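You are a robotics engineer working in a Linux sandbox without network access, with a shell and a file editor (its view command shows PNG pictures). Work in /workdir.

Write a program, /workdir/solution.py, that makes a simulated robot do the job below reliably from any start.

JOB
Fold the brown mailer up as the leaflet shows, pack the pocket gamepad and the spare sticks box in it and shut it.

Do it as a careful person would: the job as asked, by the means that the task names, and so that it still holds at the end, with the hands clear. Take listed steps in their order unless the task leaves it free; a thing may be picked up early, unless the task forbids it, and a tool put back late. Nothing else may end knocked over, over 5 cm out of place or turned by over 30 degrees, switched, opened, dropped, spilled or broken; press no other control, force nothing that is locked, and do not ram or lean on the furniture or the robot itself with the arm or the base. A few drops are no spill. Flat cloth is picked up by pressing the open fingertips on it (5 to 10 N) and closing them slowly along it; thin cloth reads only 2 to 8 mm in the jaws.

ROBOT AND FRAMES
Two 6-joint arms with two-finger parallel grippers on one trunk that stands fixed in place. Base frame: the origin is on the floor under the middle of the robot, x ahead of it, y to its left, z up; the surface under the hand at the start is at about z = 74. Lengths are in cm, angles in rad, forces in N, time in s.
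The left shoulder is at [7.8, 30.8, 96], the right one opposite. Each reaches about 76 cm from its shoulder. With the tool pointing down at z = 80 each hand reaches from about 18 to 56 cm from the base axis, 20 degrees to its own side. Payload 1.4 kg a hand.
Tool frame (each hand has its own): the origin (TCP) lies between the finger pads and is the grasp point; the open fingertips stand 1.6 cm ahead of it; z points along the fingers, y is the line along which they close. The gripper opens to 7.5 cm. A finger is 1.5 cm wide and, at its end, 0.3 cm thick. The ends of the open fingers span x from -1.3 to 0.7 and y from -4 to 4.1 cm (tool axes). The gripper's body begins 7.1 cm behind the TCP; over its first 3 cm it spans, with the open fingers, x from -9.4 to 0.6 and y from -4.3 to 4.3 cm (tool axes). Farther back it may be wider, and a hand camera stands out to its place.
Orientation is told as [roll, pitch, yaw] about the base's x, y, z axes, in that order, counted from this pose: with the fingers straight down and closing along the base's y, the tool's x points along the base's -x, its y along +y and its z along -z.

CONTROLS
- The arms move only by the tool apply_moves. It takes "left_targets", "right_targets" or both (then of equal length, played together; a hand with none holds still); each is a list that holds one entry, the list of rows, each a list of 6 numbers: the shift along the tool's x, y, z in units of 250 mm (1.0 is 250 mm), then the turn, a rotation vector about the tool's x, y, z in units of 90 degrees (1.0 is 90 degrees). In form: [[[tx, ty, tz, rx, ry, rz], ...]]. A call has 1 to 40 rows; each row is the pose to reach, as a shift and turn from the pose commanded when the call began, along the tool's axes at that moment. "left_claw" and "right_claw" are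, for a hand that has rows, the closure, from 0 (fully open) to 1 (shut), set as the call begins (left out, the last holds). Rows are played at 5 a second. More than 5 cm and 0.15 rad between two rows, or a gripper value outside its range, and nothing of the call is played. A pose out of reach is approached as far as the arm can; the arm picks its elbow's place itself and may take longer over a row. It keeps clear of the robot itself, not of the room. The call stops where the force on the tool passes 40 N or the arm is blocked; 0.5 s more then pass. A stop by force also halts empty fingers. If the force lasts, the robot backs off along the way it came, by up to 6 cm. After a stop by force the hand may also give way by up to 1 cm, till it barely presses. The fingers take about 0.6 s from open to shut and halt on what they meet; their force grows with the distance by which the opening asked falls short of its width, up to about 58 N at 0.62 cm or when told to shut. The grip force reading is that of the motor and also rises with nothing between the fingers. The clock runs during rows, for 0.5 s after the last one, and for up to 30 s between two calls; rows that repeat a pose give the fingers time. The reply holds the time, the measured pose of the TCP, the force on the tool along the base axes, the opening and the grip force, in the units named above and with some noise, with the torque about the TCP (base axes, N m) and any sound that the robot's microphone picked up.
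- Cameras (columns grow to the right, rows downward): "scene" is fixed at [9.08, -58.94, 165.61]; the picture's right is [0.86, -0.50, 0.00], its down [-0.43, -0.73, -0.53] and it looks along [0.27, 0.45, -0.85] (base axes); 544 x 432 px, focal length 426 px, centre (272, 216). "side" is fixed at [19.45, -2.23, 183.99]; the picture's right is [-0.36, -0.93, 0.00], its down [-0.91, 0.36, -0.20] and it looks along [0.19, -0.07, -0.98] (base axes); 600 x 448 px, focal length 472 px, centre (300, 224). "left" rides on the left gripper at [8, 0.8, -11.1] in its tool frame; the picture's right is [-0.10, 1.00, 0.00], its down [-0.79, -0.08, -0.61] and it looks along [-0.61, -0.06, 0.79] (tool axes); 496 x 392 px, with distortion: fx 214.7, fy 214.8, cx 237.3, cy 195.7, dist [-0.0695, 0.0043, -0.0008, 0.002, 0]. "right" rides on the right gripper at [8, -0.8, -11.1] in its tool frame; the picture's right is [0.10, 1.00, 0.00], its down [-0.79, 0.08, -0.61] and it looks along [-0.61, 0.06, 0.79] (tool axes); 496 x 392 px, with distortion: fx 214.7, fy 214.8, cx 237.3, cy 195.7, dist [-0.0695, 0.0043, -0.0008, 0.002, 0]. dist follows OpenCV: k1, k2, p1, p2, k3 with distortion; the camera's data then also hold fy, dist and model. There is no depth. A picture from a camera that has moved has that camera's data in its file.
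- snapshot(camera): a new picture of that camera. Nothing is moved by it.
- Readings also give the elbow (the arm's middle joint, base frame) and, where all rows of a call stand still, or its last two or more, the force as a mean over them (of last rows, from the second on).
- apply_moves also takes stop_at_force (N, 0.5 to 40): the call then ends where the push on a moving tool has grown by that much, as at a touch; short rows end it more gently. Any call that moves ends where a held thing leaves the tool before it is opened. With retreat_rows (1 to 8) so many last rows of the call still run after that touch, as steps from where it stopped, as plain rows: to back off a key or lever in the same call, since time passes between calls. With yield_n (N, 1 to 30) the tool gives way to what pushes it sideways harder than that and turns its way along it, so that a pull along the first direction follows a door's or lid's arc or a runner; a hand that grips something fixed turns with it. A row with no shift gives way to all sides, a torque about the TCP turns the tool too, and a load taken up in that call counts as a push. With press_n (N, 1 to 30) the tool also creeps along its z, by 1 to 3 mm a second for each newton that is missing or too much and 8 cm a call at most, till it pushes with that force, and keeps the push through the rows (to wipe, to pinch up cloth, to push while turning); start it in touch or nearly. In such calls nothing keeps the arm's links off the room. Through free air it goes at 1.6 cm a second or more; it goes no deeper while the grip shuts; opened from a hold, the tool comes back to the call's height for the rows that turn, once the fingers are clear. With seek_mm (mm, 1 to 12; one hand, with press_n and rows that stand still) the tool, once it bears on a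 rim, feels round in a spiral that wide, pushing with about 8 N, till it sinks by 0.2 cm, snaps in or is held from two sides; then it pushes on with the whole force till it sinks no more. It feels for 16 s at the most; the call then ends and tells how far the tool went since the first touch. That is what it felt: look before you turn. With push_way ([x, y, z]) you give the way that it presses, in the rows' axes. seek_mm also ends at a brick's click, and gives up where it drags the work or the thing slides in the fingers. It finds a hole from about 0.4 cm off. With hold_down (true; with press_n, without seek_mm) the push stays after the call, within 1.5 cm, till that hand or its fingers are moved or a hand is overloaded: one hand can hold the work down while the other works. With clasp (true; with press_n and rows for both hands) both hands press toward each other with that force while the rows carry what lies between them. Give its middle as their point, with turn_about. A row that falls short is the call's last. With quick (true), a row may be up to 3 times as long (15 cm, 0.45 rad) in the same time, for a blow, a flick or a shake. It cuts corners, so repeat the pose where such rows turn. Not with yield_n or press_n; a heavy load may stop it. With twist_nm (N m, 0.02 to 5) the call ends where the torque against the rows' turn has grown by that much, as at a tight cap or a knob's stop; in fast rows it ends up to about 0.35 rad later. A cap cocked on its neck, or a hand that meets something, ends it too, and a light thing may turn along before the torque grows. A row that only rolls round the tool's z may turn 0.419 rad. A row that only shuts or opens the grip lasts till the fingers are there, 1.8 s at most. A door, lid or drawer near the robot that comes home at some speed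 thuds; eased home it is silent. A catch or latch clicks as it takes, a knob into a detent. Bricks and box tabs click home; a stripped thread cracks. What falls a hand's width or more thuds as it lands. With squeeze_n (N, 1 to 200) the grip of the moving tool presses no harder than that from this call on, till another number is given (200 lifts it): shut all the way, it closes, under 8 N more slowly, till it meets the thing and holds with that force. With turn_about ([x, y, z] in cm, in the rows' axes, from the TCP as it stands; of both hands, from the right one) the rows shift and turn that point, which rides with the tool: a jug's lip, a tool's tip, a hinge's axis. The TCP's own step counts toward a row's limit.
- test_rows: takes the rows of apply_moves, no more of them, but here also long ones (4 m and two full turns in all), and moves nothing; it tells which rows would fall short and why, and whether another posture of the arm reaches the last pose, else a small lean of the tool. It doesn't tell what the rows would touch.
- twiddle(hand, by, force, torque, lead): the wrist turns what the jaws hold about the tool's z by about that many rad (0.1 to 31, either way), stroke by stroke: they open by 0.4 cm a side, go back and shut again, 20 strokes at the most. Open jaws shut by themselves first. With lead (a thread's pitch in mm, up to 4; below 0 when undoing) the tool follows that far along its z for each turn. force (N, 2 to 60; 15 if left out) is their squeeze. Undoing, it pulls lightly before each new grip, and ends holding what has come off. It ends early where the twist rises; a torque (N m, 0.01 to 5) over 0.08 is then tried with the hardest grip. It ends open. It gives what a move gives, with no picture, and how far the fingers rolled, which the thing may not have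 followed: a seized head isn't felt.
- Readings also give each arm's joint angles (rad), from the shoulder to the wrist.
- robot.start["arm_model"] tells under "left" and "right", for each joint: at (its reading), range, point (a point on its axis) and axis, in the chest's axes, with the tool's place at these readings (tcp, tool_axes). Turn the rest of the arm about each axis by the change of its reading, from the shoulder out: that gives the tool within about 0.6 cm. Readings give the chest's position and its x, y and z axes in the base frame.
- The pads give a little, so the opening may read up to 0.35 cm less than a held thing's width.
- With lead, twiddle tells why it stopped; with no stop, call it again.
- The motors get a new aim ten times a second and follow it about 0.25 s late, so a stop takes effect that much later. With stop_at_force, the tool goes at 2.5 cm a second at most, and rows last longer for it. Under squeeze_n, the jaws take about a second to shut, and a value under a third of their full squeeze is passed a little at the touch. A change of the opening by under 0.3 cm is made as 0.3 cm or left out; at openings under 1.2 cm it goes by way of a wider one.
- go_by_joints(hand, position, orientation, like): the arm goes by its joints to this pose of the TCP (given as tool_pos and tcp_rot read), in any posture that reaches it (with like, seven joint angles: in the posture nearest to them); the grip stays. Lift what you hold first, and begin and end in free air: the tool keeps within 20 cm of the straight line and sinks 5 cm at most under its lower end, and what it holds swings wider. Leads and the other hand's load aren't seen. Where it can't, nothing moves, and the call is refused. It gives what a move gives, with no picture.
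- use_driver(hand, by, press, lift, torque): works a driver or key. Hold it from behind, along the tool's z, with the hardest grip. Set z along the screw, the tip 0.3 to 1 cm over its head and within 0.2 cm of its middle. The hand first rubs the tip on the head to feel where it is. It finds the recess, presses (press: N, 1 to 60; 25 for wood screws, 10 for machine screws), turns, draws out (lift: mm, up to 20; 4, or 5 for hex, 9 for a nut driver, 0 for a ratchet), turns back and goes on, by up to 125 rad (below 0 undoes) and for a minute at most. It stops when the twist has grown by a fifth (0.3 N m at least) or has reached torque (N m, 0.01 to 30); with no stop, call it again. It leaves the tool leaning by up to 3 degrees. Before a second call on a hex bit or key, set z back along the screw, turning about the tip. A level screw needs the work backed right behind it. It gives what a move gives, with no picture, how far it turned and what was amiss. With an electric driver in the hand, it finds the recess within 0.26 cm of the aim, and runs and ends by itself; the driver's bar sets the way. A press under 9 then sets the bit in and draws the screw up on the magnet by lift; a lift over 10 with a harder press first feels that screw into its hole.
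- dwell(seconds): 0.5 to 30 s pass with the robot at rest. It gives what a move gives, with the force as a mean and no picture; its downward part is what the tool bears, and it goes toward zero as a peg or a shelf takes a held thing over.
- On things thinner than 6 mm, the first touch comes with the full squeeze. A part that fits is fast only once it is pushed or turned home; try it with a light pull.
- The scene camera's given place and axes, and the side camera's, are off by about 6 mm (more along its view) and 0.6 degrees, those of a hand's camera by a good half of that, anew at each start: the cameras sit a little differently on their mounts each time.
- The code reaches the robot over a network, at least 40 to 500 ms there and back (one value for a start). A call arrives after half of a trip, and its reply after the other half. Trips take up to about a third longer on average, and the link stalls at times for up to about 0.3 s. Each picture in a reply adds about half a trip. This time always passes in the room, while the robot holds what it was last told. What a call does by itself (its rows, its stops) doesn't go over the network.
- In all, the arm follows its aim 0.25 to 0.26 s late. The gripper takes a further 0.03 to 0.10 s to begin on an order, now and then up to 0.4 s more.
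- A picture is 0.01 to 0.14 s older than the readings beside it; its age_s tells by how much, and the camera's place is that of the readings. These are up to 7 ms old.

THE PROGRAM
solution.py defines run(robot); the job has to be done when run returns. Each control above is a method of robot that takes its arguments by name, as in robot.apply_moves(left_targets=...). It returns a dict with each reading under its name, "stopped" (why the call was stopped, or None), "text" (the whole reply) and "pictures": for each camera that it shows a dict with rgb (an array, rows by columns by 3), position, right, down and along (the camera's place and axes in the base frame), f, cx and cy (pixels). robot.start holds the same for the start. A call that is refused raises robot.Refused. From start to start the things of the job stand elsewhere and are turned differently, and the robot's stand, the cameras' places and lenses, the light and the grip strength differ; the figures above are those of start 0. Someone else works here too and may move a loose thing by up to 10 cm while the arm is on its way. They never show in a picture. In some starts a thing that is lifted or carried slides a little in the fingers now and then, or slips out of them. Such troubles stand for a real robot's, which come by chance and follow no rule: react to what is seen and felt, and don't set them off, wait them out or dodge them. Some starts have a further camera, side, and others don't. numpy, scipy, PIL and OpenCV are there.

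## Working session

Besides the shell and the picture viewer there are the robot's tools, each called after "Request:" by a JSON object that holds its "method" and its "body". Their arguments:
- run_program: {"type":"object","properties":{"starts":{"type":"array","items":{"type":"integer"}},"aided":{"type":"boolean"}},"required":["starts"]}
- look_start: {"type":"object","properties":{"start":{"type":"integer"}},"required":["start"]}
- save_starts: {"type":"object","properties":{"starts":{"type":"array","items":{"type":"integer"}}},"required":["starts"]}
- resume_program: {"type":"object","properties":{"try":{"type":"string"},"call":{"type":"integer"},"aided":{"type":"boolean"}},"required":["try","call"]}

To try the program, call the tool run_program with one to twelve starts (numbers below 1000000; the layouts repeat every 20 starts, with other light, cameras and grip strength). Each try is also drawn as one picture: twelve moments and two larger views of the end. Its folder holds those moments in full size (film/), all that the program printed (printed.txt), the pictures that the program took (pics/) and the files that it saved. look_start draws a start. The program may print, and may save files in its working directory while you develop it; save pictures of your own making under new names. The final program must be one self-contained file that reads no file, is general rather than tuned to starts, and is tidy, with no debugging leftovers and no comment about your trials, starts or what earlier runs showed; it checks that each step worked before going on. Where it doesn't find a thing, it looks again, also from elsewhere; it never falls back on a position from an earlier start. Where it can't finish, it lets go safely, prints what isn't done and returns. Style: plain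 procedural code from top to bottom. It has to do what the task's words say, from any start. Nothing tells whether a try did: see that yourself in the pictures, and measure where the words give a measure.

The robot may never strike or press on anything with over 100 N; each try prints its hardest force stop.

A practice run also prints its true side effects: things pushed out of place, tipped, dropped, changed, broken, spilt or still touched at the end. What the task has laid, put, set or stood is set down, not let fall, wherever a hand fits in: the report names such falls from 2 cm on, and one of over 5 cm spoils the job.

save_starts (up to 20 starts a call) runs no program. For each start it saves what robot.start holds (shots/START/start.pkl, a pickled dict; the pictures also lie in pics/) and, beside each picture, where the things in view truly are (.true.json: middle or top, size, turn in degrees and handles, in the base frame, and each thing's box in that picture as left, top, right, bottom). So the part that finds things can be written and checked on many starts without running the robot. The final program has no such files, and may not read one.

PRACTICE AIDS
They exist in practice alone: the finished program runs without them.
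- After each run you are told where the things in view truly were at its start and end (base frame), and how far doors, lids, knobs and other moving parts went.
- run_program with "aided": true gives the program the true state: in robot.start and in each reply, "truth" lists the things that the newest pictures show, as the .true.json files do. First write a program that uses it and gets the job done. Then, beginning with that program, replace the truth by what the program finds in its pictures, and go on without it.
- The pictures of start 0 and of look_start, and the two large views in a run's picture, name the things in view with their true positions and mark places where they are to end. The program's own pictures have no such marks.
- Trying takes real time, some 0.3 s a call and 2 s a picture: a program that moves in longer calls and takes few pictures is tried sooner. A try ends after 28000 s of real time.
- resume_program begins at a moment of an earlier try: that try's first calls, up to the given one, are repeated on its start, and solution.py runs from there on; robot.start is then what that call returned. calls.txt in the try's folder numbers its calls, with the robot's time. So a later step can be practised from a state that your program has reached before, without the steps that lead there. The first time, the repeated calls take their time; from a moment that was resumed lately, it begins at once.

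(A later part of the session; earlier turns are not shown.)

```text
truly, at the end (base frame, cm): brown mailer middle [19.5, 6.1, 74.2], turned -73.0 degrees; pocket gamepad middle [43.0, 34.8, 74.8], turned 84.0 degrees; brown mailer inside top [19.8, 6.2, 74.3], turned -73.0 degrees; spare sticks box middle [47.5, -25.9, 75.0], turned 126.0 degrees; brown mailer left lid wing middle [32.8, 21.8, 74.2], turned to 0.2 degrees (shut 90.0, open 0.0); brown mailer left back ear middle [24.1, 20.1, 74.2], turned to -0.0 degrees (shut 90.0, open 0.0); brown mailer right inner wall middle [25.4, -12.9, 74.2], turned to -0.0 degrees (shut 90.0, open 0.0); brown mailer right wall top middle [24.4, -9.7, 74.2], turned to 0.3 degrees (shut 90.0, open 0.0); brown mailer right back ear middle [31.3, -2.8, 74.2], turned to 0.2 degrees (shut 90.0, open 0.0); brown mailer left inner wall middle [13.5, 25.0, 74.2], turned to 0.1 degrees (shut 90.0, open 0.0); brown mailer left wall top middle [14.5, 21.8, 74.2], turned to 0.3 degrees (shut 90.0, open 0.0); brown mailer right outer wall middle [23.4, -6.3, 74.2], turned to -0.0 degrees (shut 90.0, open 0.0); brown mailer left outer wall middle [15.6, 18.5, 74.2], turned to 0.0 degrees (shut 90.0, open 0.0); brown mailer right lid wing middle [39.5, 0.8, 74.2], turned to 0.1 degrees (shut 90.0, open 0.0); brown mailer lid middle [36.1, 11.3, 74.2], turned to -0.0 degrees (shut 90.0, open 0.0); brown mailer back wall middle [27.9, 8.7, 74.2], turned to 0.0 degrees (shut 90.0, open 0.0)
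truly, parts that move: brown mailer right outer wall turns from 90 (shut) to 0 (open) degrees: -0 at the start, -0.1 to -0 on the way, -0 at the end; brown mailer right wall top turns from 90 (shut) to 0 (open) degrees: 0 at the start, 0 to 0.7 on the way, 0.3 at the end; brown mailer right back ear turns from 90 (shut) to 0 (open) degrees: 0 at the start, 0 to 0.2 on the way, 0.2 at the end; brown mailer right inner wall turns from 90 (shut) to 0 (open) degrees: 0 at the start, 0 to 0 on the way, -0 at the end; brown mailer left wall top turns from 90 (shut) to 0 (open) degrees: 0 at the start, 0 to 0.4 on the way, 0.3 at the end; brown mailer left inner wall turns from 90 (shut) to 0 (open) degrees: 0 at the start, 0 to 0.1 on the way, 0.1 at the end; brown mailer left outer wall turns from 90 (shut) to 0 (open) degrees: -0 at the start, -0 to -0 on the way, 0 at the end; brown mailer right front ear turns from 90 (shut) to 0 (open) degrees: -0 at the start, -0 to 0.1 on the way, 0.1 at the end
bring the mailer within reach: out of reach, approached as far as the arm can: row 17 (row 17: the arm would meet the robot's body; short by 0.9 cm and 0.0 rad); trying again
bring the mailer within reach: out of reach, approached as far as the arm can: row 17 (row 17: the arm would meet the robot's body; short by 1.8 cm and 0.017 rad); trying again
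bring the mailer within reach: out of reach, approached as far as the arm can: row 17 (row 17: the arm would meet the robot's body; short by 1.9 cm and 0.017 rad); trying again
bring the mailer within reach: out of reach, approached as far as the arm can: row 17 (row 17: the arm would meet the robot's body; short by 1.9 cm and 0.017 rad); trying again
The job isn't done: couldn't bring the mailer within reach

start 9: the program ran to its end; ended at 205 s after 146 calls; force stops 1, the hardest at 40 N; side effects: none; picture: runs/068_start9/film.png
truly, at the start (base frame, cm): brown mailer middle [33.0, -2.5, 74.1], turned -67.0 degrees; pocket gamepad middle [54.3, 24.2, 74.8], turned 72.0 degrees; brown mailer inside top [33.3, -2.4, 74.3], turned -67.0 degrees; spare sticks box middle [53.6, -34.3, 75.0], turned -108.0 degrees; brown mailer left outer wall middle [27.9, 9.5, 74.1], turned to -0.0 degrees (shut 90.0, open 0.0); brown mailer left back ear middle [36.3, 11.9, 74.1], turned to 0.0 degrees (shut 90.0, open 0.0); brown mailer left wall top middle [26.6, 12.7, 74.1], turned to 0.0 degrees (shut 90.0, open 0.0); brown mailer left inner wall middle [25.2, 15.8, 74.1], turned to 0.0 degrees (shut 90.0, open 0.0); brown mailer back wall middle [41.1, 0.9, 74.1], turned to -0.0 degrees (shut 90.0, open 0.0); brown mailer left front ear middle [20.3, 5.2, 74.1], turned to -0.0 degrees (shut 90.0, open 0.0); brown mailer left lid wing middle [44.8, 14.4, 74.1], turned to 0.0 degrees (shut 90.0, open 0.0); brown mailer front wall middle [24.9, -5.9, 74.1], turned to 0.0 degrees (shut 90.0, open 0.0); brown mailer lid middle [49.0, 4.2, 74.1], turned to -0.0 degrees (shut 90.0, open 0.0); battery cell middle [51.3, -49.4, 74.9], turned -90.0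 degrees; brown mailer right back ear middle [45.6, -10.2, 74.1], turned to 0.0 degrees (shut 90.0, open 0.0); brown mailer right outer wall middle [38.0, -14.5, 74.1], turned to -0.0 degrees (shut 90.0, open 0.0)
truly, at the end (base frame, cm): brown mailer middle [23.7, -2.3, 74.2], turned -111.0 degrees; pocket gamepad middle [54.3, 24.2, 74.8], turned 72.0 degrees; brown mailer inside top [24.1, -2.4, 74.3], turned -111.0 degrees; spare sticks box middle [53.6, -34.3, 75.0], turned -108.0 degrees; brown mailer left inner wall middle [30.8, 16.3, 74.2], turned to 0.0 degrees (shut 90.0, open 0.0); brown mailer right back ear middle [27.6, -16.6, 74.2], turned to 0.1 degrees (shut 90.0, open 0.0); brown mailer right lid wing middle [36.1, -18.8, 74.2], turned to 0.1 degrees (shut 90.0, open 0.0); brown mailer left wall top middle [29.6, 13.1, 74.2], turned to 0.4 degrees (shut 90.0, open 0.0); brown mailer right inner wall middle [16.6, -20.9, 74.2], turned to -0.0 degrees (shut 90.0, open 0.0); brown mailer right wall top middle [17.9, -17.7, 74.2], turned to 0.2 degrees (shut 90.0, open 0.0); brown mailer left outer wall middle [28.4, 9.9, 74.2], turned to 0.0 degrees (shut 90.0, open 0.0); brown mailer right outer wall middle [19.1, -14.4, 74.2], turned to 0.1 degrees (shut 90.0, open 0.0); brown mailer left back ear middle [36.1, 5.9, 74.2], turned to 0.2 degrees (shut 90.0, open 0.0); brown mailer left front ear middle [19.9, 12.0, 74.2], turned to 0.2 degrees (shut 90.0, open 0.0); brown mailer back wall middle [32.0, -5.4, 74.2], turned to -0.0 degrees (shut 90.0, open 0.0); brown mailer lid middle [40.0, -8.5, 74.2], turned to 0.0 degrees (shut 90.0, open 0.0)
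truly, parts that move: brown mailer left outer wall turns from 90 (shut) to 0 (open) degrees: -0 at the start, -0 to -0 on the way, 0 at the end; brown mailer left back ear turns from 90 (shut) to 0 (open) degrees: 0 at the start, -0.1 to 0.2 on the way, 0.2 at the end; brown mailer left wall top turns from 90 (shut) to 0 (open) degrees: 0 at the start, 0 to 0.4 on the way, 0.4 at the end; brown mailer left inner wall turns from 90 (shut) to 0 (open) degrees: 0 at the start, 0 to 0 on the way, 0 at the end; brown mailer back wall turns from 90 (shut) to 0 (open) degrees: -0 at the start, -0.2 to 0.1 on the way, -0 at the end; brown mailer left front ear turns from 90 (shut) to 0 (open) degrees: -0 at the start, -0 to 0.2 on the way, 0.2 at the end; brown mailer left lid wing turns from 90 (shut) to 0 (open) degrees: 0 at the start, -0.1 to 0.2 on the way, 0.1 at the end; brown mailer front wall turns from 90 (shut) to 0 (open) degrees: 0 at the start, 0 to 0 on the way, 0 at the end
bring the mailer within reach: stopped in row 10 (right hand): the force on the tool passed its limit at 40 N (the readings are from after the stop); the commanded pose is now the measured one; trying again
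bring the mailer within reach: out of reach, approached as far as the arm can: row 1 (row 1: the arm would meet the robot's body; short by 1.4 cm and 0.017 rad); trying again
bring the mailer within reach: out of reach, approached as far as the arm can: row 1 (row 1: the arm would meet the robot's body; short by 1.4 cm and 0.017 rad); trying again
bring the mailer within reach: out of reach, approached as far as the arm can: row 1 (row 1: the arm would meet the robot's body; short by 1.4 cm and 0.017 rad); trying again
The job isn't done: couldn't bring the mailer within reach
```

```bash
cd /workdir; ls; wc -l src/*; cat src/job.py
```

```text
__pycache__
geo.py
lib0.py
lib1.py
m.sh
mk.sh
mock.py
mont.py
off.py
old
pics
plan.py
pr.sh
runs
shots
solution.py
src
st.py
start0
t
  307 src/arm.py
  193 src/dbg.py
    1 src/empty.py
  698 src/job.py
   74 src/model.py
    3 src/saved.py
  279 src/see.py
 1555 total


def other(hand):
    return HANDS[hand == "left"]


def shifted(w, dz=0.0, push=None, step=None):
    """The same waypoint higher up, or with another push or pace."""
    w = w + np.r_[0, 0, dz, np.zeros(8)]
    w[6:9] = w[6:9] if push is None else push
    w[9] = w[9] if step is None else step
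    return w


def backed(w, distance):
    """The same waypoint, drawn back along the fingers."""
    w = shifted(w, 0, 0, 2.5)
    w[:3] -= distance * tool(w)[:3, 2]
    return w


def aside(hand, tip, yaw, lean):
    """A waypoint in the free air on a hand's side of the mailer."""
    return spot(tip, yaw, lean, step=4, side=SIDE[hand], frame=np.clip(S["box"], [34, -8, -10], [40, 8, 10]))


def beside(hand, like=None):
    """The place high beside the mailer where a hand waits, looks and turns, with the hand turned as in the waypoint like."""
    w = aside(hand, (-2, 23, 15), 0, (-8, 17))
    if like is not None:
        w[3:6] = like[3], *(0.5 * (like[4:6] + w[4:6]))
    return w


def travel(goals, claws={}):
    """Take free hands to waypoints. A hand that has far to turn does so beside the mailer."""
    paths = {}
    for h, w in goals.items():
        now = S["goal"][h]
        paths[h] = [beside(h, now), beside(h), beside(h, w), w] if abs(now[3] - w[3]) > 35 else [w]
        paths[h] = [shifted(p, 0, 0, 4) for p in paths[h]]
        S["trim"][h] = np.zeros(3)
    move(paths, claws)


def press_on(spots, claws={}, height=5.0):
    """Come down on the card from above and then push as the waypoints say."""
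    move({h: [shifted(w, height, 0, 4), shifted(w, 0.9, 0, 2.5)] for h, w in spots.items()}, claws)
    for h in spots:
        trim(h)
    move({h: [shifted(w, -0.45, 0, 0.35), w] for h, w in spots.items()})


def settled(hand):
    """The hand's goal, moved to where its fingers stand, so that they drag nothing along as the push ends."""
    return S["goal"][hand] + np.r_[0.8 * off_goal(hand)[:2], np.zeros(9)]


def lift_off(hands, height=5.0):
    move({h: [shifted(settled(h), 0, 0), shifted(settled(h), height, 0, 2.5)] for h in hands})


def let_go(hand, back=5.0, width=7.5):
    """Stop pushing, open the fingers and draw them back along their length."""
    w = settled(hand)
    if np.any(w[6:9]):
        move({hand: [shifted(w, 0, (0, 0, -2))]}, {hand: claw(opening(hand) + 0.35)})
    move({hand: [shifted(w, 0, 0)] * 2}, {hand: claw(width)}, squeeze_n=200)
    move({hand: [backed(w, back)]})
    S["trim"][hand] = np.zeros(3)


def calibrate():
    """Find the flat blank, and learn from pictures of it in many postures where the hands and their cameras truly are."""
    for lookout in ((30, 17, 21), (36, 23, 21), (29, 13, 17), (33, 19, 19)):
        for h in sorted(HANDS, key=lambda h: SIDE[h] * S["goal"][h][1]):
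            jump(h, spot(lookout, side=SIDE[h], frame=(0, 0, 0)))
        views = [dict(v, weight=0.5) for v in photos(HANDS)]
        S["box"], score = best_match(views, "card", CARD, BLANK, range(-76, 77, 4), 3)
        if score < 0.4:
            continue
        frame = np.clip(S["box"], [30, -5, -8], [34, 5, 8])
        for h in HANDS:
            jump(other(h), spot((0, 30, 17), side=-SIDE[h], frame=frame))
            for posture in [((2, 6, 12), 0, (0, 0)), ((-3, 2, 8), -50, (-16, -18)), ((0, 6, 8), -80, (-4, 25)), ((10, 3, 7), -25, (-20, 30)),
                            ((3, 12, 7), -27, (25, 15)), ((-2, 12, 6), 20, (-10, 28)), ((2, 0, 9), 70, (0, 5))]:
                jump(h, spot(*posture, side=SIDE[h], frame=frame))
                views.append(dict(photos([h])[0], weight=1.0))
        for h in HANDS[::-1]:
            jump(h, beside(h))
        views += [dict(v, weight=0.5) for v in photos(HANDS)]
        for v in views:
            v["seen"], v["count"] = flat_fit(v, inv(eye(v)) @ flat_pose(*S["box"]))
        good = [v for v in views if v["count"] > 80]
        if all(sum(v["hand"] == h for v in good) >= 7 for h in HANDS) and fit_arms(good, S["box"]).max() < 2.5:
            S["views"] = views
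            return map_table(views)
    raise GiveUp("the flat mailer wasn't found")


def look(creases=()):
    """Find the mailer's place and the angles of these creases with the free hands' cameras; from elsewhere too, if need be."""
    hands = [h for h in HANDS if h != S["holder"]]
    bent = [n for n in CREASES if S["angles"][n] or n in creases]
    creases = sorted({*creases, *(["lid"] if S["angles"]["outerL"] > 70 else {"back", "front"} & set(bent))})
    S["views"] = []
    for lookout in (((-2, 23, 15), 0, (-8, 17)), ((4, 25, 17), -30, (0, 15))):
        travel({h: aside(h, *lookout) for h in hands})
        S["views"] += photos(hands)
        if find_mailer(S["views"], creases) > 0.8:
            return
        creases = sorted({*creases, *bent})
    raise GiveUp("the mailer can't be made out")


def locate(name):
    """Where a thing lies on the table. If the last pictures don't show it, the hands look round."""
    place = find_thing(name, S["views"])
    for lookout in (((10, 26, 15), 0, (-8, 0)), ((8, 30, 12), -30, (0, -5)), ((-2, 32, 17), 0, (0, 0))):
        if place is None:
            travel({h: aside(h, *lookout) for h in HANDS})
            S["views"] = photos(HANDS)
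            place = find_thing(name, S["views"])
    if place is None:
        raise GiveUp("the %s wasn't found" % name)
    return place


def grasp(hand, place):
    """The waypoint for taking a thing at (x, y, yaw): the way round that suits the arm, leaning no more than its reach needs."""
    inward = (6, 30 * SIDE[hand]) - place[:2]
    for lean in range(0, 31, 3):
        for yaw in sorted(place[2] % 180 - [0, 180], key=lambda yaw: abs(yaw + 30 * SIDE[hand])):
            w = np.r_[place[:2], TABLE + 0.45 + lean / 60, yaw, lean * inward / np.linalg.norm(inward), 0, 0, 0, 2.5, 0]
            goal = tool(shifted(w, 5))
            if np.abs(true_pose(hand, joints_for(hand, goal)[0]) - goal).max() < 0.1:
                return w
    raise Failed("the %s hand can't reach %s" % (hand, place[:2].round()))


def holds(hand, name):
    return abs(opening(hand) - THINGS[name]["width"]) < 0.45


def take(name):
    """Pick a thing up by its long sides, once a close look shows that it lies where the hand has gone. Tells the hand."""
    place = locate(name)
    hand = HANDS[int(place[1] < S["box"][1])]
    travel({other(hand): beside(other(hand))})
    down = grasp(hand, place)
    way = [aside(hand, (4, 28, 11), SIDE[hand] * w[3], (0, 0)) for w in (S["goal"][hand], down)]
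    move({hand: way + [shifted(down, 7, step=4)]}, {hand: 0}, squeeze_n=200)
    for _ in range(4):
        move({hand: [shifted(down, 4)]})
        place = find_thing(name, photos([hand]), place)
        if place is None:
            raise Failed("the %s has gone" % name)
        aimed, down = down, grasp(hand, place)
        if np.linalg.norm((down - aimed)[:2]) < 1.5 and abs(down[3] - aimed[3]) < 12:
            break
    trim(hand)
    move({hand: [shifted(down, 2.5), shifted(down, 1, step=1.0), shifted(down, step=0.5)]})
    if off_goal(hand)[2] > 0.8:
        raise Failed("a finger came down on the %s" % name)
    move({hand: [down] * 4}, {hand: 1}, squeeze_n=15)
    if not holds(hand, name):
        raise Failed("the %s isn't in the hand" % name)
    S["taken"] = hand, name, down
    move({hand: [shifted(down, 1.5, step=1.0)]}, again=0)
    return hand


def set_down(hand, w):
    """Lower the held thing till the fingertips are at the waypoint, and let it go if it has got there."""
    name = S["taken"][1]
    move({hand: [backed(w, 1.5)]}, again=0)
    trim(hand, (1, 1, 0))
    move({hand: [shifted(w, 0, 0, 0.6), shifted(w, 0, (0, 0, -2))]}, again=0)
    if off_goal(hand)[2] > 1.2 or not holds(hand, name):
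        raise Failed("the %s didn't get to its place" % name)
    S["taken"] = None
    move({hand: [shifted(w, 0, 0)] * 2}, {hand: claw(THINGS[name]["width"] + 0.6)}, squeeze_n=200)
    move({hand: [shifted(backed(w, 2.5), step=1.0), backed(w, 9)]})


def better_place(name, busy):
    """A place (x, y, yaw) nearby with more room for a thing that is in the way; None if it isn't, or there is none."""
    places = {n: locate(n) for n in THINGS}
    shapes = {n: footprint([THINGS[n]["outline"]], places[n]) for n in THINGS}
    others = (S["mat"] & ~S["free"] & ~widened(shapes[name], 3)) | shapes[[n for n in THINGS if n != name][0]]
    here = distance_to(busy)[shapes[name]].min() - 2.2
    if here > -1:
        return None
    room = np.min([distance_to(busy) - 2.2, distance_to(others) - 2.2, distance_to(~S["mat"]) - 0.5], 0)
    side = np.sign(places[name][1] - S["box"][1])
    reach = np.linalg.norm(GRID - (6, 30 * side), axis=-1)
    toil = 0.03 * np.linalg.norm(GRID - places[name][:2], axis=-1) + 0.15 * np.maximum(abs(reach - 35) - 11, 0) + 9 * (side * GRID[..., 1] < 5)
    found = []
    for turn in range(-90, 90, 15):
        kernel = footprint([THINGS[name]["outline"]], np.array([0, 0, places[name][2] + turn]), 0, np.full(2, -7), (29, 29))
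        least = cv2.erode(np.minimum(room, 0.5), np.uint8(kernel))
        cell = np.unravel_index(np.argmax(least - toil), toil.shape)
        found.append((least[cell] - toil[cell] - abs(turn) / 400, least[cell], *GRID[cell], places[name][2] + turn))
    return np.array(max(found)[2:]) if max(found)[1] > here + 0.7 else None


def park(name, busy):
    place = better_place(name, busy)
    hand = take(name)
    set_down(hand, grasp(hand, place))


def put_in(name, floor):
    """Set a thing down lengthwise in the middle of the mailer, at this height. The hand leans away from the upright lid."""
    hand = take(name)
    down = spot((1.2, 0.7, floor + 1.0), -90, (-13, 0), side=SIDE[hand])
    way = [aside(hand, (4, 28, 9), SIDE[hand] * S["goal"][hand][3], (0, 0)), aside(hand, (-2, 25, 9), -90, (-10, 0))]
    move({hand: [shifted(S["goal"][hand], 6, 0, 2.5)] + [shifted(w, step=3) for w in way] + [backed(down, 8 - floor)]}, again=0)
    trim(hand)
    set_down(hand, down)


def packed(name, floor):
    """Whether the last pictures show a thing in the mailer."""
    place = find_thing(name, S["views"], S["box"], floor)
    return place is not None and np.all(abs(carry(inv(flat_pose(*S["box"])), (*place[:2], 0))[:2]) < (4, 7))


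def slide(target, force=7.0):
    """Press a finger on each side of the mailer and draw it to (x, y, yaw), harder and harder till it is there."""
    def on(hand, frame, push=(0, 0, 0)):
        w = spot((2.0, 12.5, 0.3), step=1.5, side=SIDE[hand], frame=frame)
        w[3:9] = np.r_[-60 * SIDE[hand], 0, 8 * SIDE[hand], push]
        return w

    def tips():
        return np.array([carry(where(h), TIP)[:2] for h in HANDS])

    travel({h: shifted(on(h, S["box"]), 7) for h in HANDS}, {h: 1 for h in HANDS})
    press_on({h: on(h, S["box"], (0, 0, -force)) for h in HANDS})
    first, start = tips(), S["box"]
    slack = {h: off_goal(h)[:2] for h in HANDS}
    for drag in (0.75, 0.9, 1.05, 1.2, 1.4):
        now = S["box"]
        paths = {h: [] for h in HANDS}
        for h in HANDS:
            for t in (0, 0.25, 0.5, 0.75, 1):
                way = on(h, now + (t + 0.1) * (target - now))[:2] - on(h, now + t * (target - now))[:2]
                w = on(h, now + t * (target - now), np.r_[drag * force * way / max(np.linalg.norm(way), 0.05), -force])
                paths[h].append(w + np.r_[slack[h], np.zeros(9)])
        move(paths, rest=1)
        turn = np.degrees(np.angle(complex(*(tips()[0] - tips()[1])) / complex(*(first[0] - first[1]))))
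        S["box"] = np.r_[tips().mean(0) + rot("z", turn)[:2, :2] @ (start[:2] - first.mean(0)), start[2] + turn]
        if np.all(np.abs(S["box"] - target) < [0.5, 0.9, 1.8]):
            break
    move({h: [shifted(settled(h), 0, (0, 0, -force))] for h in HANDS})
    lift_off(HANDS)


def crack(hand, edge, out, top):
    """Stand one finger on the card and catch a flap's edge with the other, then tip the hand by top degrees, and the flap
    with it. edge is a place on the flap's edge, and out is 1 or -1 as that edge looks along x."""
    foot = np.array(edge) - (7.05 * out, 0)

    def astride(tilt, width=7.45, inward=0.0, share=1.0):
        c, s = dirs(tilt)
        part = (1 - share) * width
        return spot((foot[0] + part * c * out, foot[1], 0.22 - part * s), -90, (out * tilt, 0), (-inward * out, 0, -21),
                    finger=out * (part - width / 2), side=SIDE[hand])

    def tips():
        T = inv(flat_pose(*S["box"])) @ where(hand)
        return sorted(carry(T, [TIP + [0, s * opening(hand) / 2, 0] for s in (1, -1)]) * [1, SIDE[hand], 1], key=lambda p: p[0] * out)

    tilt = 1.6
    travel({hand: shifted(astride(tilt, share=0.85), 7)}, {hand: 0})
    press_on({hand: astride(tilt, share=0.85)})
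    for _ in range(3):
        inner, outer = tips()
        high = outer[2] - inner[2] + 0.26
        if abs(high) < 0.06:
            break
        tilt += 10 * high
        move({hand: [astride(tilt, share=0.85)]})
    move({hand: [astride(tilt, 7.1, 1.5, 0.85)]}, {hand: 1}, rest=3, squeeze_n=8)
    width = opening(hand)
    if width > 6.2:
        foot[0] = tips()[0][0] - S["trim"][hand][0]
        angles = np.r_[-1:3, 3.5, 5, 7, 9:top + 1:3]
        move({hand: [astride(tilt + 1.5, width, 2, 0.7)] * 2 + [astride(tilt, width, 6, 0.9)] + [astride(-a, width, 6) for a in angles]},
             {hand: 1}, squeeze_n=10)
    let_go(hand)


def behind_flap(angle, length, depth, along=0.0, torque=0.0):
    """For a fingertip that pushes a flap up from behind, depth below its edge: its way out from the crease and its height,
    and the same two parts of its push. along is the push toward the crease that keeps the edge on the finger."""
    c, s = dirs(angle)
    if angle <= 90:
        out, up = length * c + 0.45, length * s + 0.15 - depth
    else:
        out, up = (length - depth) * c + 0.35 * s, (length - depth) * s + 0.15 - 0.15 * c
    across = torque / (length - depth * (angle > 70))
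    return out, max(up, 0.35), -along * c - across * s, -along * s + across * c


def raise_back(hand, top, seconds):
    """Get a finger behind a wing of the lid and swing the back wall up to this angle, while the other hand holds the floor down."""
    def at(angle, along=0.0, torque=0.0, clear=0.0, step=2.5):
        out, up, push_out, push_up = behind_flap(angle, 16.4, 1.9, along, torque)
        far = np.clip(S["box"][0] + out - 42, 0, 12) * np.clip((angle - 15) / 25, 0, 1)
        return spot((5.66 + out + clear, 9.75, up), np.interp(angle, [10, 100, 170], [80, 65, 50]),
                    (np.interp(angle, [10, 100], [3, 8]) - 1.6 * far, 3), (push_out, 0, push_up), step, side=SIDE[hand])

    def pushing(angle, torque=20, step=2.5):
        return at(angle, np.interp(angle, [20, 45, 60, 90], [3.5, 2.2, 1.5, 0]), torque, step=step)
< truncated lines 346-420 >
...and, 0, 5, tilt), shifted(on_lid(hand, 0, 5), step=0.5)]})
        S["angles"]["back"] = 90
    else:
        travel({hand: spot((-2.8, 12, 10), -90, (-4, 54), side=SIDE[hand])}, {hand: 1})
        press_on({hand: spot((-2.8, 9.05, 7.05), -90, (-4, 54), (0, 0, -15), side=SIDE[hand])}, height=1.5)
    S.update(holder=hand, held_by=part)
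    look()


def drag(target):
    """Take the mailer by its upright lid and draw it to (x, y, yaw)."""
    hand = S["holder"] or "left"
    hold(hand, "lid")
    move({hand: [on_lid(hand), on_lid(hand, 0.5)]})
    S["box"] = target
    move({hand: [on_lid(hand, 0.5), on_lid(hand)]})
    release()


def fold_ear(hand, end):
    """Swing the ear of the back wall (end 1) or of the front wall (end -1) far in, so that it comes to rest about square."""
    def at(angle, torque=0.0, clear=0.0):
        c, s = dirs(angle)
        off = clear + np.interp(angle, [0, 30], [1.0 + 0.3 * end, 0.65])
        lean = [np.interp(angle, [0, 90, 150], v) for v in (([-8, -18, -33], [32, 34, 33]) if end > 0 else ([-8, 0, 5], [25, 25, 24]))]
        return spot((end * (5.95 - 4.1 * s + off * c), 9.5 + 4.1 * c + off * s, 2.4), 72, lean,
                    np.array([-end * c, -s, 0]) * torque / 4.5, 2.0, side=SIDE[hand])

    start = at(-8 + 8 * end, clear=1.2)
    travel({hand: start + np.r_[rot("z", S["box"][2]) @ (0, 4 * SIDE[hand], 3), np.zeros(8)]}, {hand: 1})
    move({hand: [start]})
    trim(hand)
    move({hand: [at(0), at(20, 4)] + [at(a, 4.5) for a in (40, 60, 80, 100, 118, 135)] + [at(152, 5)]}, rest=15)
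    move({hand: [at(135, 3.5), at(115, 2), at(95, 0.5), at(80, clear=0.5), at(75, clear=2.0), spot((-2, 19, 7), 72, (-5, 25), side=SIDE[hand])]})


def fold_ears(hand):
    hold(other(hand), "lid")
    for wall, end in (("back", 1), ("front", -1)):
        if S["angles"][wall + hand[0].upper()] < 70:
            fold_ear(hand, end)


def right_front(hand):
    """Tip the front wall inward, so that it comes to rest as upright as it can."""
    at = lambda x, z, push=0, step=2.5: spot((x, 8, z), 0, (-15, 10), (push, 0, 0), step, side=SIDE[hand])
    travel({hand: at(-10.5, 10)}, {hand: 1})
    move({hand: [at(-10.5, 4.5), at(-6.6, 4.5, 1.5, 1.0)]}, rest=2)
    move({hand: [at(-10, 4.5), at(-10, 10), beside(hand)]})


def at_side(hand, y, z, lean, push=(0, 0), step=1.5, finger=0.0):
    """A waypoint for a hand that works on its side wall, with its jaws across the wall."""
    yaw, lean = turn_and_lean(rot("x", -lean) @ attitude(0, (np.interp(lean, [15, 50], [-17, -5]), 0)))
    return spot((-3.3, y, z), yaw, lean, (0, *push), step, finger, SIDE[hand])


def raise_side(hand):
    """The hand on the lid tips the mailer, so that this one gets under the side flap and raises it."""
    at = lambda *a, **k: at_side(hand, *a, **k)

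    def raising(angle, width=0.0):
        c, s = dirs(angle)
        r = np.interp(angle, [0, 35, 90], [11.6, 10.0, 9.2])
        return at(9.82 + r * c, 0.3 + r * s, np.interp(angle, [40, 80], [48, 54]), (-0.8 * s, 0.8 * c), finger=-width / 2)

    holder = other(hand)
    travel({hand: at(25, 8, 40)}, {hand: 1})
    move({hand: [at(25, 4, 48, step=2.5), at(25, 2, 48)], holder: [on_lid(holder), on_lid(holder, 1)]})
    trim(hand)
    move({hand: [at(24.5, 1.2, 48), at(21.6, 1.2, 48), raising(12)]})
    move({holder: [on_lid(holder), on_lid(holder, 0, 9)], hand: [raising(16), raising(22)]})
    S["box"] = S["box"] + rot("z", S["box"][2]) @ (0, 0.6 * SIDE[holder], 0)  # it comes down a little nearer to the holding hand
    move({hand: [raising(a) for a in (35, 50, 62)]})
    move({hand: [raising(65, 1.6)]}, {hand: claw(1.6)})
    move({hand: [raising(68, 3.2), raising(78, 3.2)]}, {hand: claw(3.2)})


def latch_side(hand):
    """With the outer fingertip on the outer wall, the flat of the inner finger bends the flap over and presses the ridge hard:
    the tabs only drop into their slots once its outer crease has given. The hand then turns upright, pinches the walls over
    the ears and, with a light grip, draws the inner one down till its tabs click."""
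    def at(z, lean, push=(0, 0), width=3.2, y=9.97, step=1.0):
        return at_side(hand, y, z, lean, push, step, width / 2)

    trim(hand, (1, 0, 1))
    move({hand: [at(5.7, 54, (-1.5, 0), y=11.5), at(5.0, 54, (-3, -2), step=0.5)]})
    move({hand: [at(4.3, 54, (-2, -5), step=0.4)]})
    if S["pressed"] != hand:
        move({hand: [at(3.7, 54, (-2, -9), step=0.3), at(3.3, 54, (-2, -20))]}, rest=10)
        S["pressed"] = hand
        move({hand: [at(3.3, 40, (-2, -12))]})
    move({hand: [at(3.3, 25, (-1, -5)), at(2.9, 12, (-1, -2)), at(2.8, 0, (-1, -1))]})
    move({hand: [at(2.8, 0, width=2.0)]}, {hand: claw(2.0)})
    S["clicks"] = 0
    move({hand: [at(2.8, 0, width=0.9)]}, {hand: 1}, rest=3, squeeze_n=200)
    for squeeze, push in ((4, 0), (4, 4), (4, 7), (4, 10), (8, 13)):
        if not S["clicks"] and tip_at(hand)[2] > 1.2:
            move({hand: [at(2.8, 0, (0, -push), 0.9)]}, {hand: 1}, rest=2, squeeze_n=squeeze)
    S["goal"][hand][2] += min(off_goal(hand)[2], 0)
    let_go(hand, 7, 3.0)


def fold_side(hand):
    outer = S["angles"]["outer" + hand[0].upper()]
    if outer > 78:
        return hold(hand, "ridge")  # the wall stands, but its tabs aren't right home
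    hold(other(hand), "lid")
    if outer > 25:
        travel({hand: at_side(hand, 17, 4.0, 54, finger=1.6)}, {hand: claw(3.2)})
        move({hand: [at_side(hand, 13, 4.2, 54, finger=1.6)]})
    else:
        if S["angles"]["outer" + other(hand)[0].upper()] < 25:
            right_front(hand)
        raise_side(hand)
    latch_side(hand)


def latched(hand):
    return S["angles"]["outer" + hand[0].upper()] > 78 and (S["clicks"] or (S["holder"], S["held_by"]) == (hand, "ridge"))


def on_flap(hand, lid, crease, turn, reach, lean, push=(0, 0, 0), step=2.0):
    """A waypoint for holding one of the lid's flaps, in the lid's own axes: crease is a point of the flap's crease, turn the
    flap's rotation about it, and reach the way from there to the fingertips. lid is the lid's angle."""
    R = rot("y", -lid)
    yaw, lean = turn_and_lean(R @ turn @ attitude(-90, (0, lean)))
    return spot([5.66, 0, 6.44] + R @ (crease + turn @ reach), yaw, lean, R @ push, step, side=SIDE[hand])


def fold_wing(hand):
    """Take a wing by its faces and turn it about its crease. Then, with one finger behind the lid, the other presses it nearly
    flat: it springs back to about square."""
    held = lambda angle: on_flap(hand, -6, (0, 8.67, 6.6), rot("z", angle), (0, 2.9, 0), 55)
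    at = lambda x, y: on_flap(hand, -4, (x, y, 6.6), np.eye(3), (0, 0, 0), 60, step=1.2)
    hold(other(hand), "ridge")
    if S["angles"]["wing" + hand[0].upper()] < 35:
        travel({hand: backed(held(0), 6)}, {hand: claw(5)})
        trim(hand)
        move({hand: [held(0)]})
        move({hand: [held(0)] * 3}, {hand: 1}, squeeze_n=200)
        move({hand: [held(a) for a in np.linspace(0, 126, 13)[1:]]}, rest=2)
        move({hand: [held(a) for a in (114, 102, 90, 78)]})
        let_go(hand, 6, 2.5)
        move({hand: [backed(held(a), 7) for a in (50, 25)]})
    travel({hand: backed(at(-1.3, 11.5), 3)}, {hand: claw(5)})
    move({hand: [at(-1.3, 11.5)]})
    trim(hand)
    move({hand: [at(-1.3, 7.2)]})
    move({hand: [at(-1.6, 6.0)]}, {hand: claw(3.5)})
    move({hand: [at(-0.45, 4.8)]}, {hand: claw(1.2)}, rest=8)
    move({hand: [at(-1.3, 7.2)]}, {hand: claw(4.4)})
    move({hand: [at(-1.3, 11), backed(at(-1.3, 11), 4)]})


def fold_tuck(hand):
    """Take the tuck by its faces and bend it over; the lid leans back with that."""
    at = lambda lid, angle, push=0: on_flap(hand, lid, (0, 1.5, 11), rot("y", -angle), (0, 0, 2.3), 22, (push, 0, -push))
    hold(other(hand), "ridge")
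    travel({hand: spot((7.6, 13, 20.3), -90, (-4, 22), side=SIDE[hand])}, {hand: 0})
    trim(hand)
    move({hand: [shifted(at(-11, 15), 0.7), at(-11, 15)]})
    move({hand: [at(-11, 15, 0.5)] * 3}, {hand: 1}, squeeze_n=200)
    move({hand: [at(-16, 29, 1.3), at(-21, 43, 2), at(-26, 58, 2.3)]})
    move({hand: [at(-31, 74, 2.3), at(-35, 90, 2.5), at(-39, 103, 2.5), at(-43, 115, 2.5)]}, rest=2)
    move({hand: [at(-37, 98, 1.5), at(-31, 81, 0.7), at(-25, 64)]})
    let_go(hand, 6, 3.5)
    move({hand: [spot((4, 14, 22), -90, (-15, 10), side=SIDE[hand])]})


def shut_lid(hand):
    """Take the lid and the tuck between the fingers like a roof, squeeze it till the tuck will pass the front wall, and turn
    it about the lid's crease. The finger on the lid then presses it home."""
    def at(lid, tuck, lean, width, inward=0.0, step=1.2):
        tip = rot("y", -lid) @ ([0, 0, 11] + rot("y", -tuck) @ [0.15, 0, 3.6])
        way = tip / np.linalg.norm(tip)
        return spot([5.66, 3.5, 6.44] + tip + rot("y", lean) @ [width / 2, 0, 0], -90, (lean, 0),
                    -inward * way + 0.8 * (lid > -10) * rot("y", -90) @ way, step, side=SIDE[hand])

    def on_top(lid, lean, width, force):
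        tip = rot("y", -lid) @ [0.15, 0, 7.5]
        return spot([5.66, 3.5, 6.44] + tip - rot("y", lean) @ [width / 2, 0, 0], -90, (lean, 0),
                    rot("y", -lid) @ [-force, 0, 0], 1.2, side=SIDE[hand])

    hold(other(hand), "ridge")
    travel({hand: spot((5, 14, 22), -90, (-15, 10), side=SIDE[hand])}, {hand: claw(4.8)})
    move({hand: [shifted(at(-19, 60, -18, 4.8, step=3), 2)]})
    trim(hand)
    move({hand: [at(-19, 60, -18, 4.8), at(-6, 74, -5, 4.8, 1.0), at(8, 88, 6, 4.8, 2.2)]})
    move({hand: [at(17, 101, 9, 4.8, 3.2), at(24, 107, 9, 4.8, 3.5)]})
    trim(hand)
    move({hand: [at(24, 112, 9, 4.0, 2.5)]}, {hand: claw(4.0)})
    release()
    for lid in (38, 50, 60, 69):
        trim(hand)
        move({hand: [at(lid, 112, 33 - lid, 4.0, 0.6)]})
    move({hand: [on_top(71, -12, 4.7, 2.5)]}, {hand: claw(4.7)})
    move({hand: [on_top(78, 3, 5.8, 3), on_top(91, 12, 5.8, 5), on_top(92, 12, 5.8, 9)]}, {hand: claw(5.8)}, rest=8)
    lift_off([hand])


def withdraw():
    """Put back what is being carried, let go of the card, and take the hands back beside the mailer, the holding one last."""
    for h in sorted(HANDS, key=lambda h: h == S["holder"]):
        with contextlib.suppress(Failed, S["robot"].Refused):
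            if S["taken"] and S["taken"][0] == h and holds(*S["taken"][:2]):
                down = S["taken"][2]
                way = [aside(h, (x, 27, 9), SIDE[h] * w[3], (0, 0)) for x, w in ((-2, S["goal"][h]), (4, down))]
                move({h: [shifted(S["goal"][h], TABLE + 9 - S["goal"][h][2]), *way, shifted(down, 7)]}, again=0)
                set_down(h, down)
        with contextlib.suppress(Failed, S["robot"].Refused):
            if h == S["holder"]:
                release()
        with contextlib.suppress(Failed, S["robot"].Refused):
            if np.linalg.norm((S["goal"][h] - beside(h))[:3]) > 3:
                let_go(h, 7, opening(h) + 1.5)
                travel({h: beside(h)})
        with contextlib.suppress(Failed, S["robot"].Refused):
            jump(h, beside(h))
    S["taken"] = None


def repeat(what, done, step, *args, rests={}):
    """Do a step and look at the outcome till done tells that it has worked. rests are the angles that it should leave."""
    for _ in range(6):
        if done():
            return
        if S["place"] is not None and np.any(abs(S["box"] - S["place"]) > [1.7, 3.0, 6.0]):
            bring_to(S["place"])
        try:
            step(*args)
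            S["angles"].update(rests)
        except (Failed, S["robot"].Refused) as why:
            print("%s: %s; trying again" % (what, why))
            withdraw()
        look(rests)
    if not done():
        raise GiveUp("couldn't " + what)


def fold(what, rests, slack, step, *args):
    """Repeat a step till these creases are seen to rest no more than slack short of their angles."""
    repeat(what, lambda: all(S["angles"][n] > angle - slack for n, angle in rests.items()), step, *args, rests=rests)


def bring_to(place):
    """Bring the mailer to (x, y, yaw); from now on it is brought back there whenever it has strayed."""
    S["place"] = None
    repeat("bring the mailer within reach", lambda: np.all(abs(S["box"] - place) < [0.9, 1.6, 3.2]),
           slide if S["angles"]["back"] < 60 else drag, place)
    S["place"] = place


def choose_places():
    """Where the blank should lie while its lid is raised, where it is folded, and the part of the table that this needs."""
    def area(x0, x1, y):
        return [(x0, -y), (x1, -y), (x1, y), (x0, y)]

    y = np.clip(0.6 * GRID[S["mat"]][:, 1].mean() - 1, -5, 5)
    room = [x for x in np.arange(27, 31.1, 0.5) if S["table"][footprint([PANELS["tuck"][3]], np.array([x, y, 0]))].all()]
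    near, work = np.array([max(room, default=27), y, 0]), np.array([38.0, y, 0])
    busy = footprint([area(-6, 6, 23.5), area(-6, 0, 28), area(-10, 12, 17)], work) | footprint([area(20, 25, 13)], near)
    for t in np.linspace(0, 1, 12):
        busy |= footprint(BLANK, S["box"] + t * (near - S["box"])) | footprint([area(-6, 6, 23.5)], near + t * (work - near))
    return near, work, busy


def do_job():
    calibrate()
    near, work, busy = choose_places()
    for name in THINGS:
        repeat("move the %s out of the way" % name, lambda: better_place(name, busy) is None, park, name, busy)

    lead = HANDS[int(work[1] < 0)]
    bring_to(near)
    fold("lift the back wall", dict(back=9.5), 4, crack, lead, (11.62, 11.3), 1, 33)
    fold("raise the lid", dict(back=43), 12, raise_back, lead, 100, 1)
    bring_to(work)
    fold("lift the front wall", dict(front=14), 5, crack, lead, (-11.95, 5), -1, 42)
    fold("fold the front wall up", dict(front=84), 8, raise_front, lead)
    fold("fold the back wall up", dict(back=80), 8, raise_back, lead, 147, 10)
    for hand, k in (("right", "R"), ("left", "L")):
        fold("fold the %s ears in" % hand, {"back" + k: 87, "front" + k: 87}, 17, fold_ears, hand)
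    for hand, k in (("left", "L"), ("right", "R")):
        S["clicks"] = 0
        repeat("latch the %s side wall" % hand, lambda: latched(hand), fold_side, hand, rests={n + k: 90 for n in ("outer", "top", "inner")})

    repeat("let go of the lid", lambda: not S["holder"], release)
    floor = CARD
    for name, thing in THINGS.items():
        repeat("pack the " + name, lambda: packed(name, floor), put_in, name, floor)
        floor += thing["height"]

    S["place"] = None
    for hand, k in (("left", "L"), ("right", "R")):
        fold("fold the lid's %s wing" % hand, {"wing" + k: 92}, 14, fold_wing, hand)
    fold("fold the tuck", dict(tuck=59, lid=-17), 20, fold_tuck, "right")
    fold("shut the lid", dict(lid=91, tuck=90), 6, shut_lid, "right")


def run(robot):
    begin(robot)
    try:
        do_job()
        print("The mailer is folded, packed and shut.")
    except (GiveUp, Failed, robot.Refused) as why:
        withdraw()
        print("The job isn't done:", why)
```

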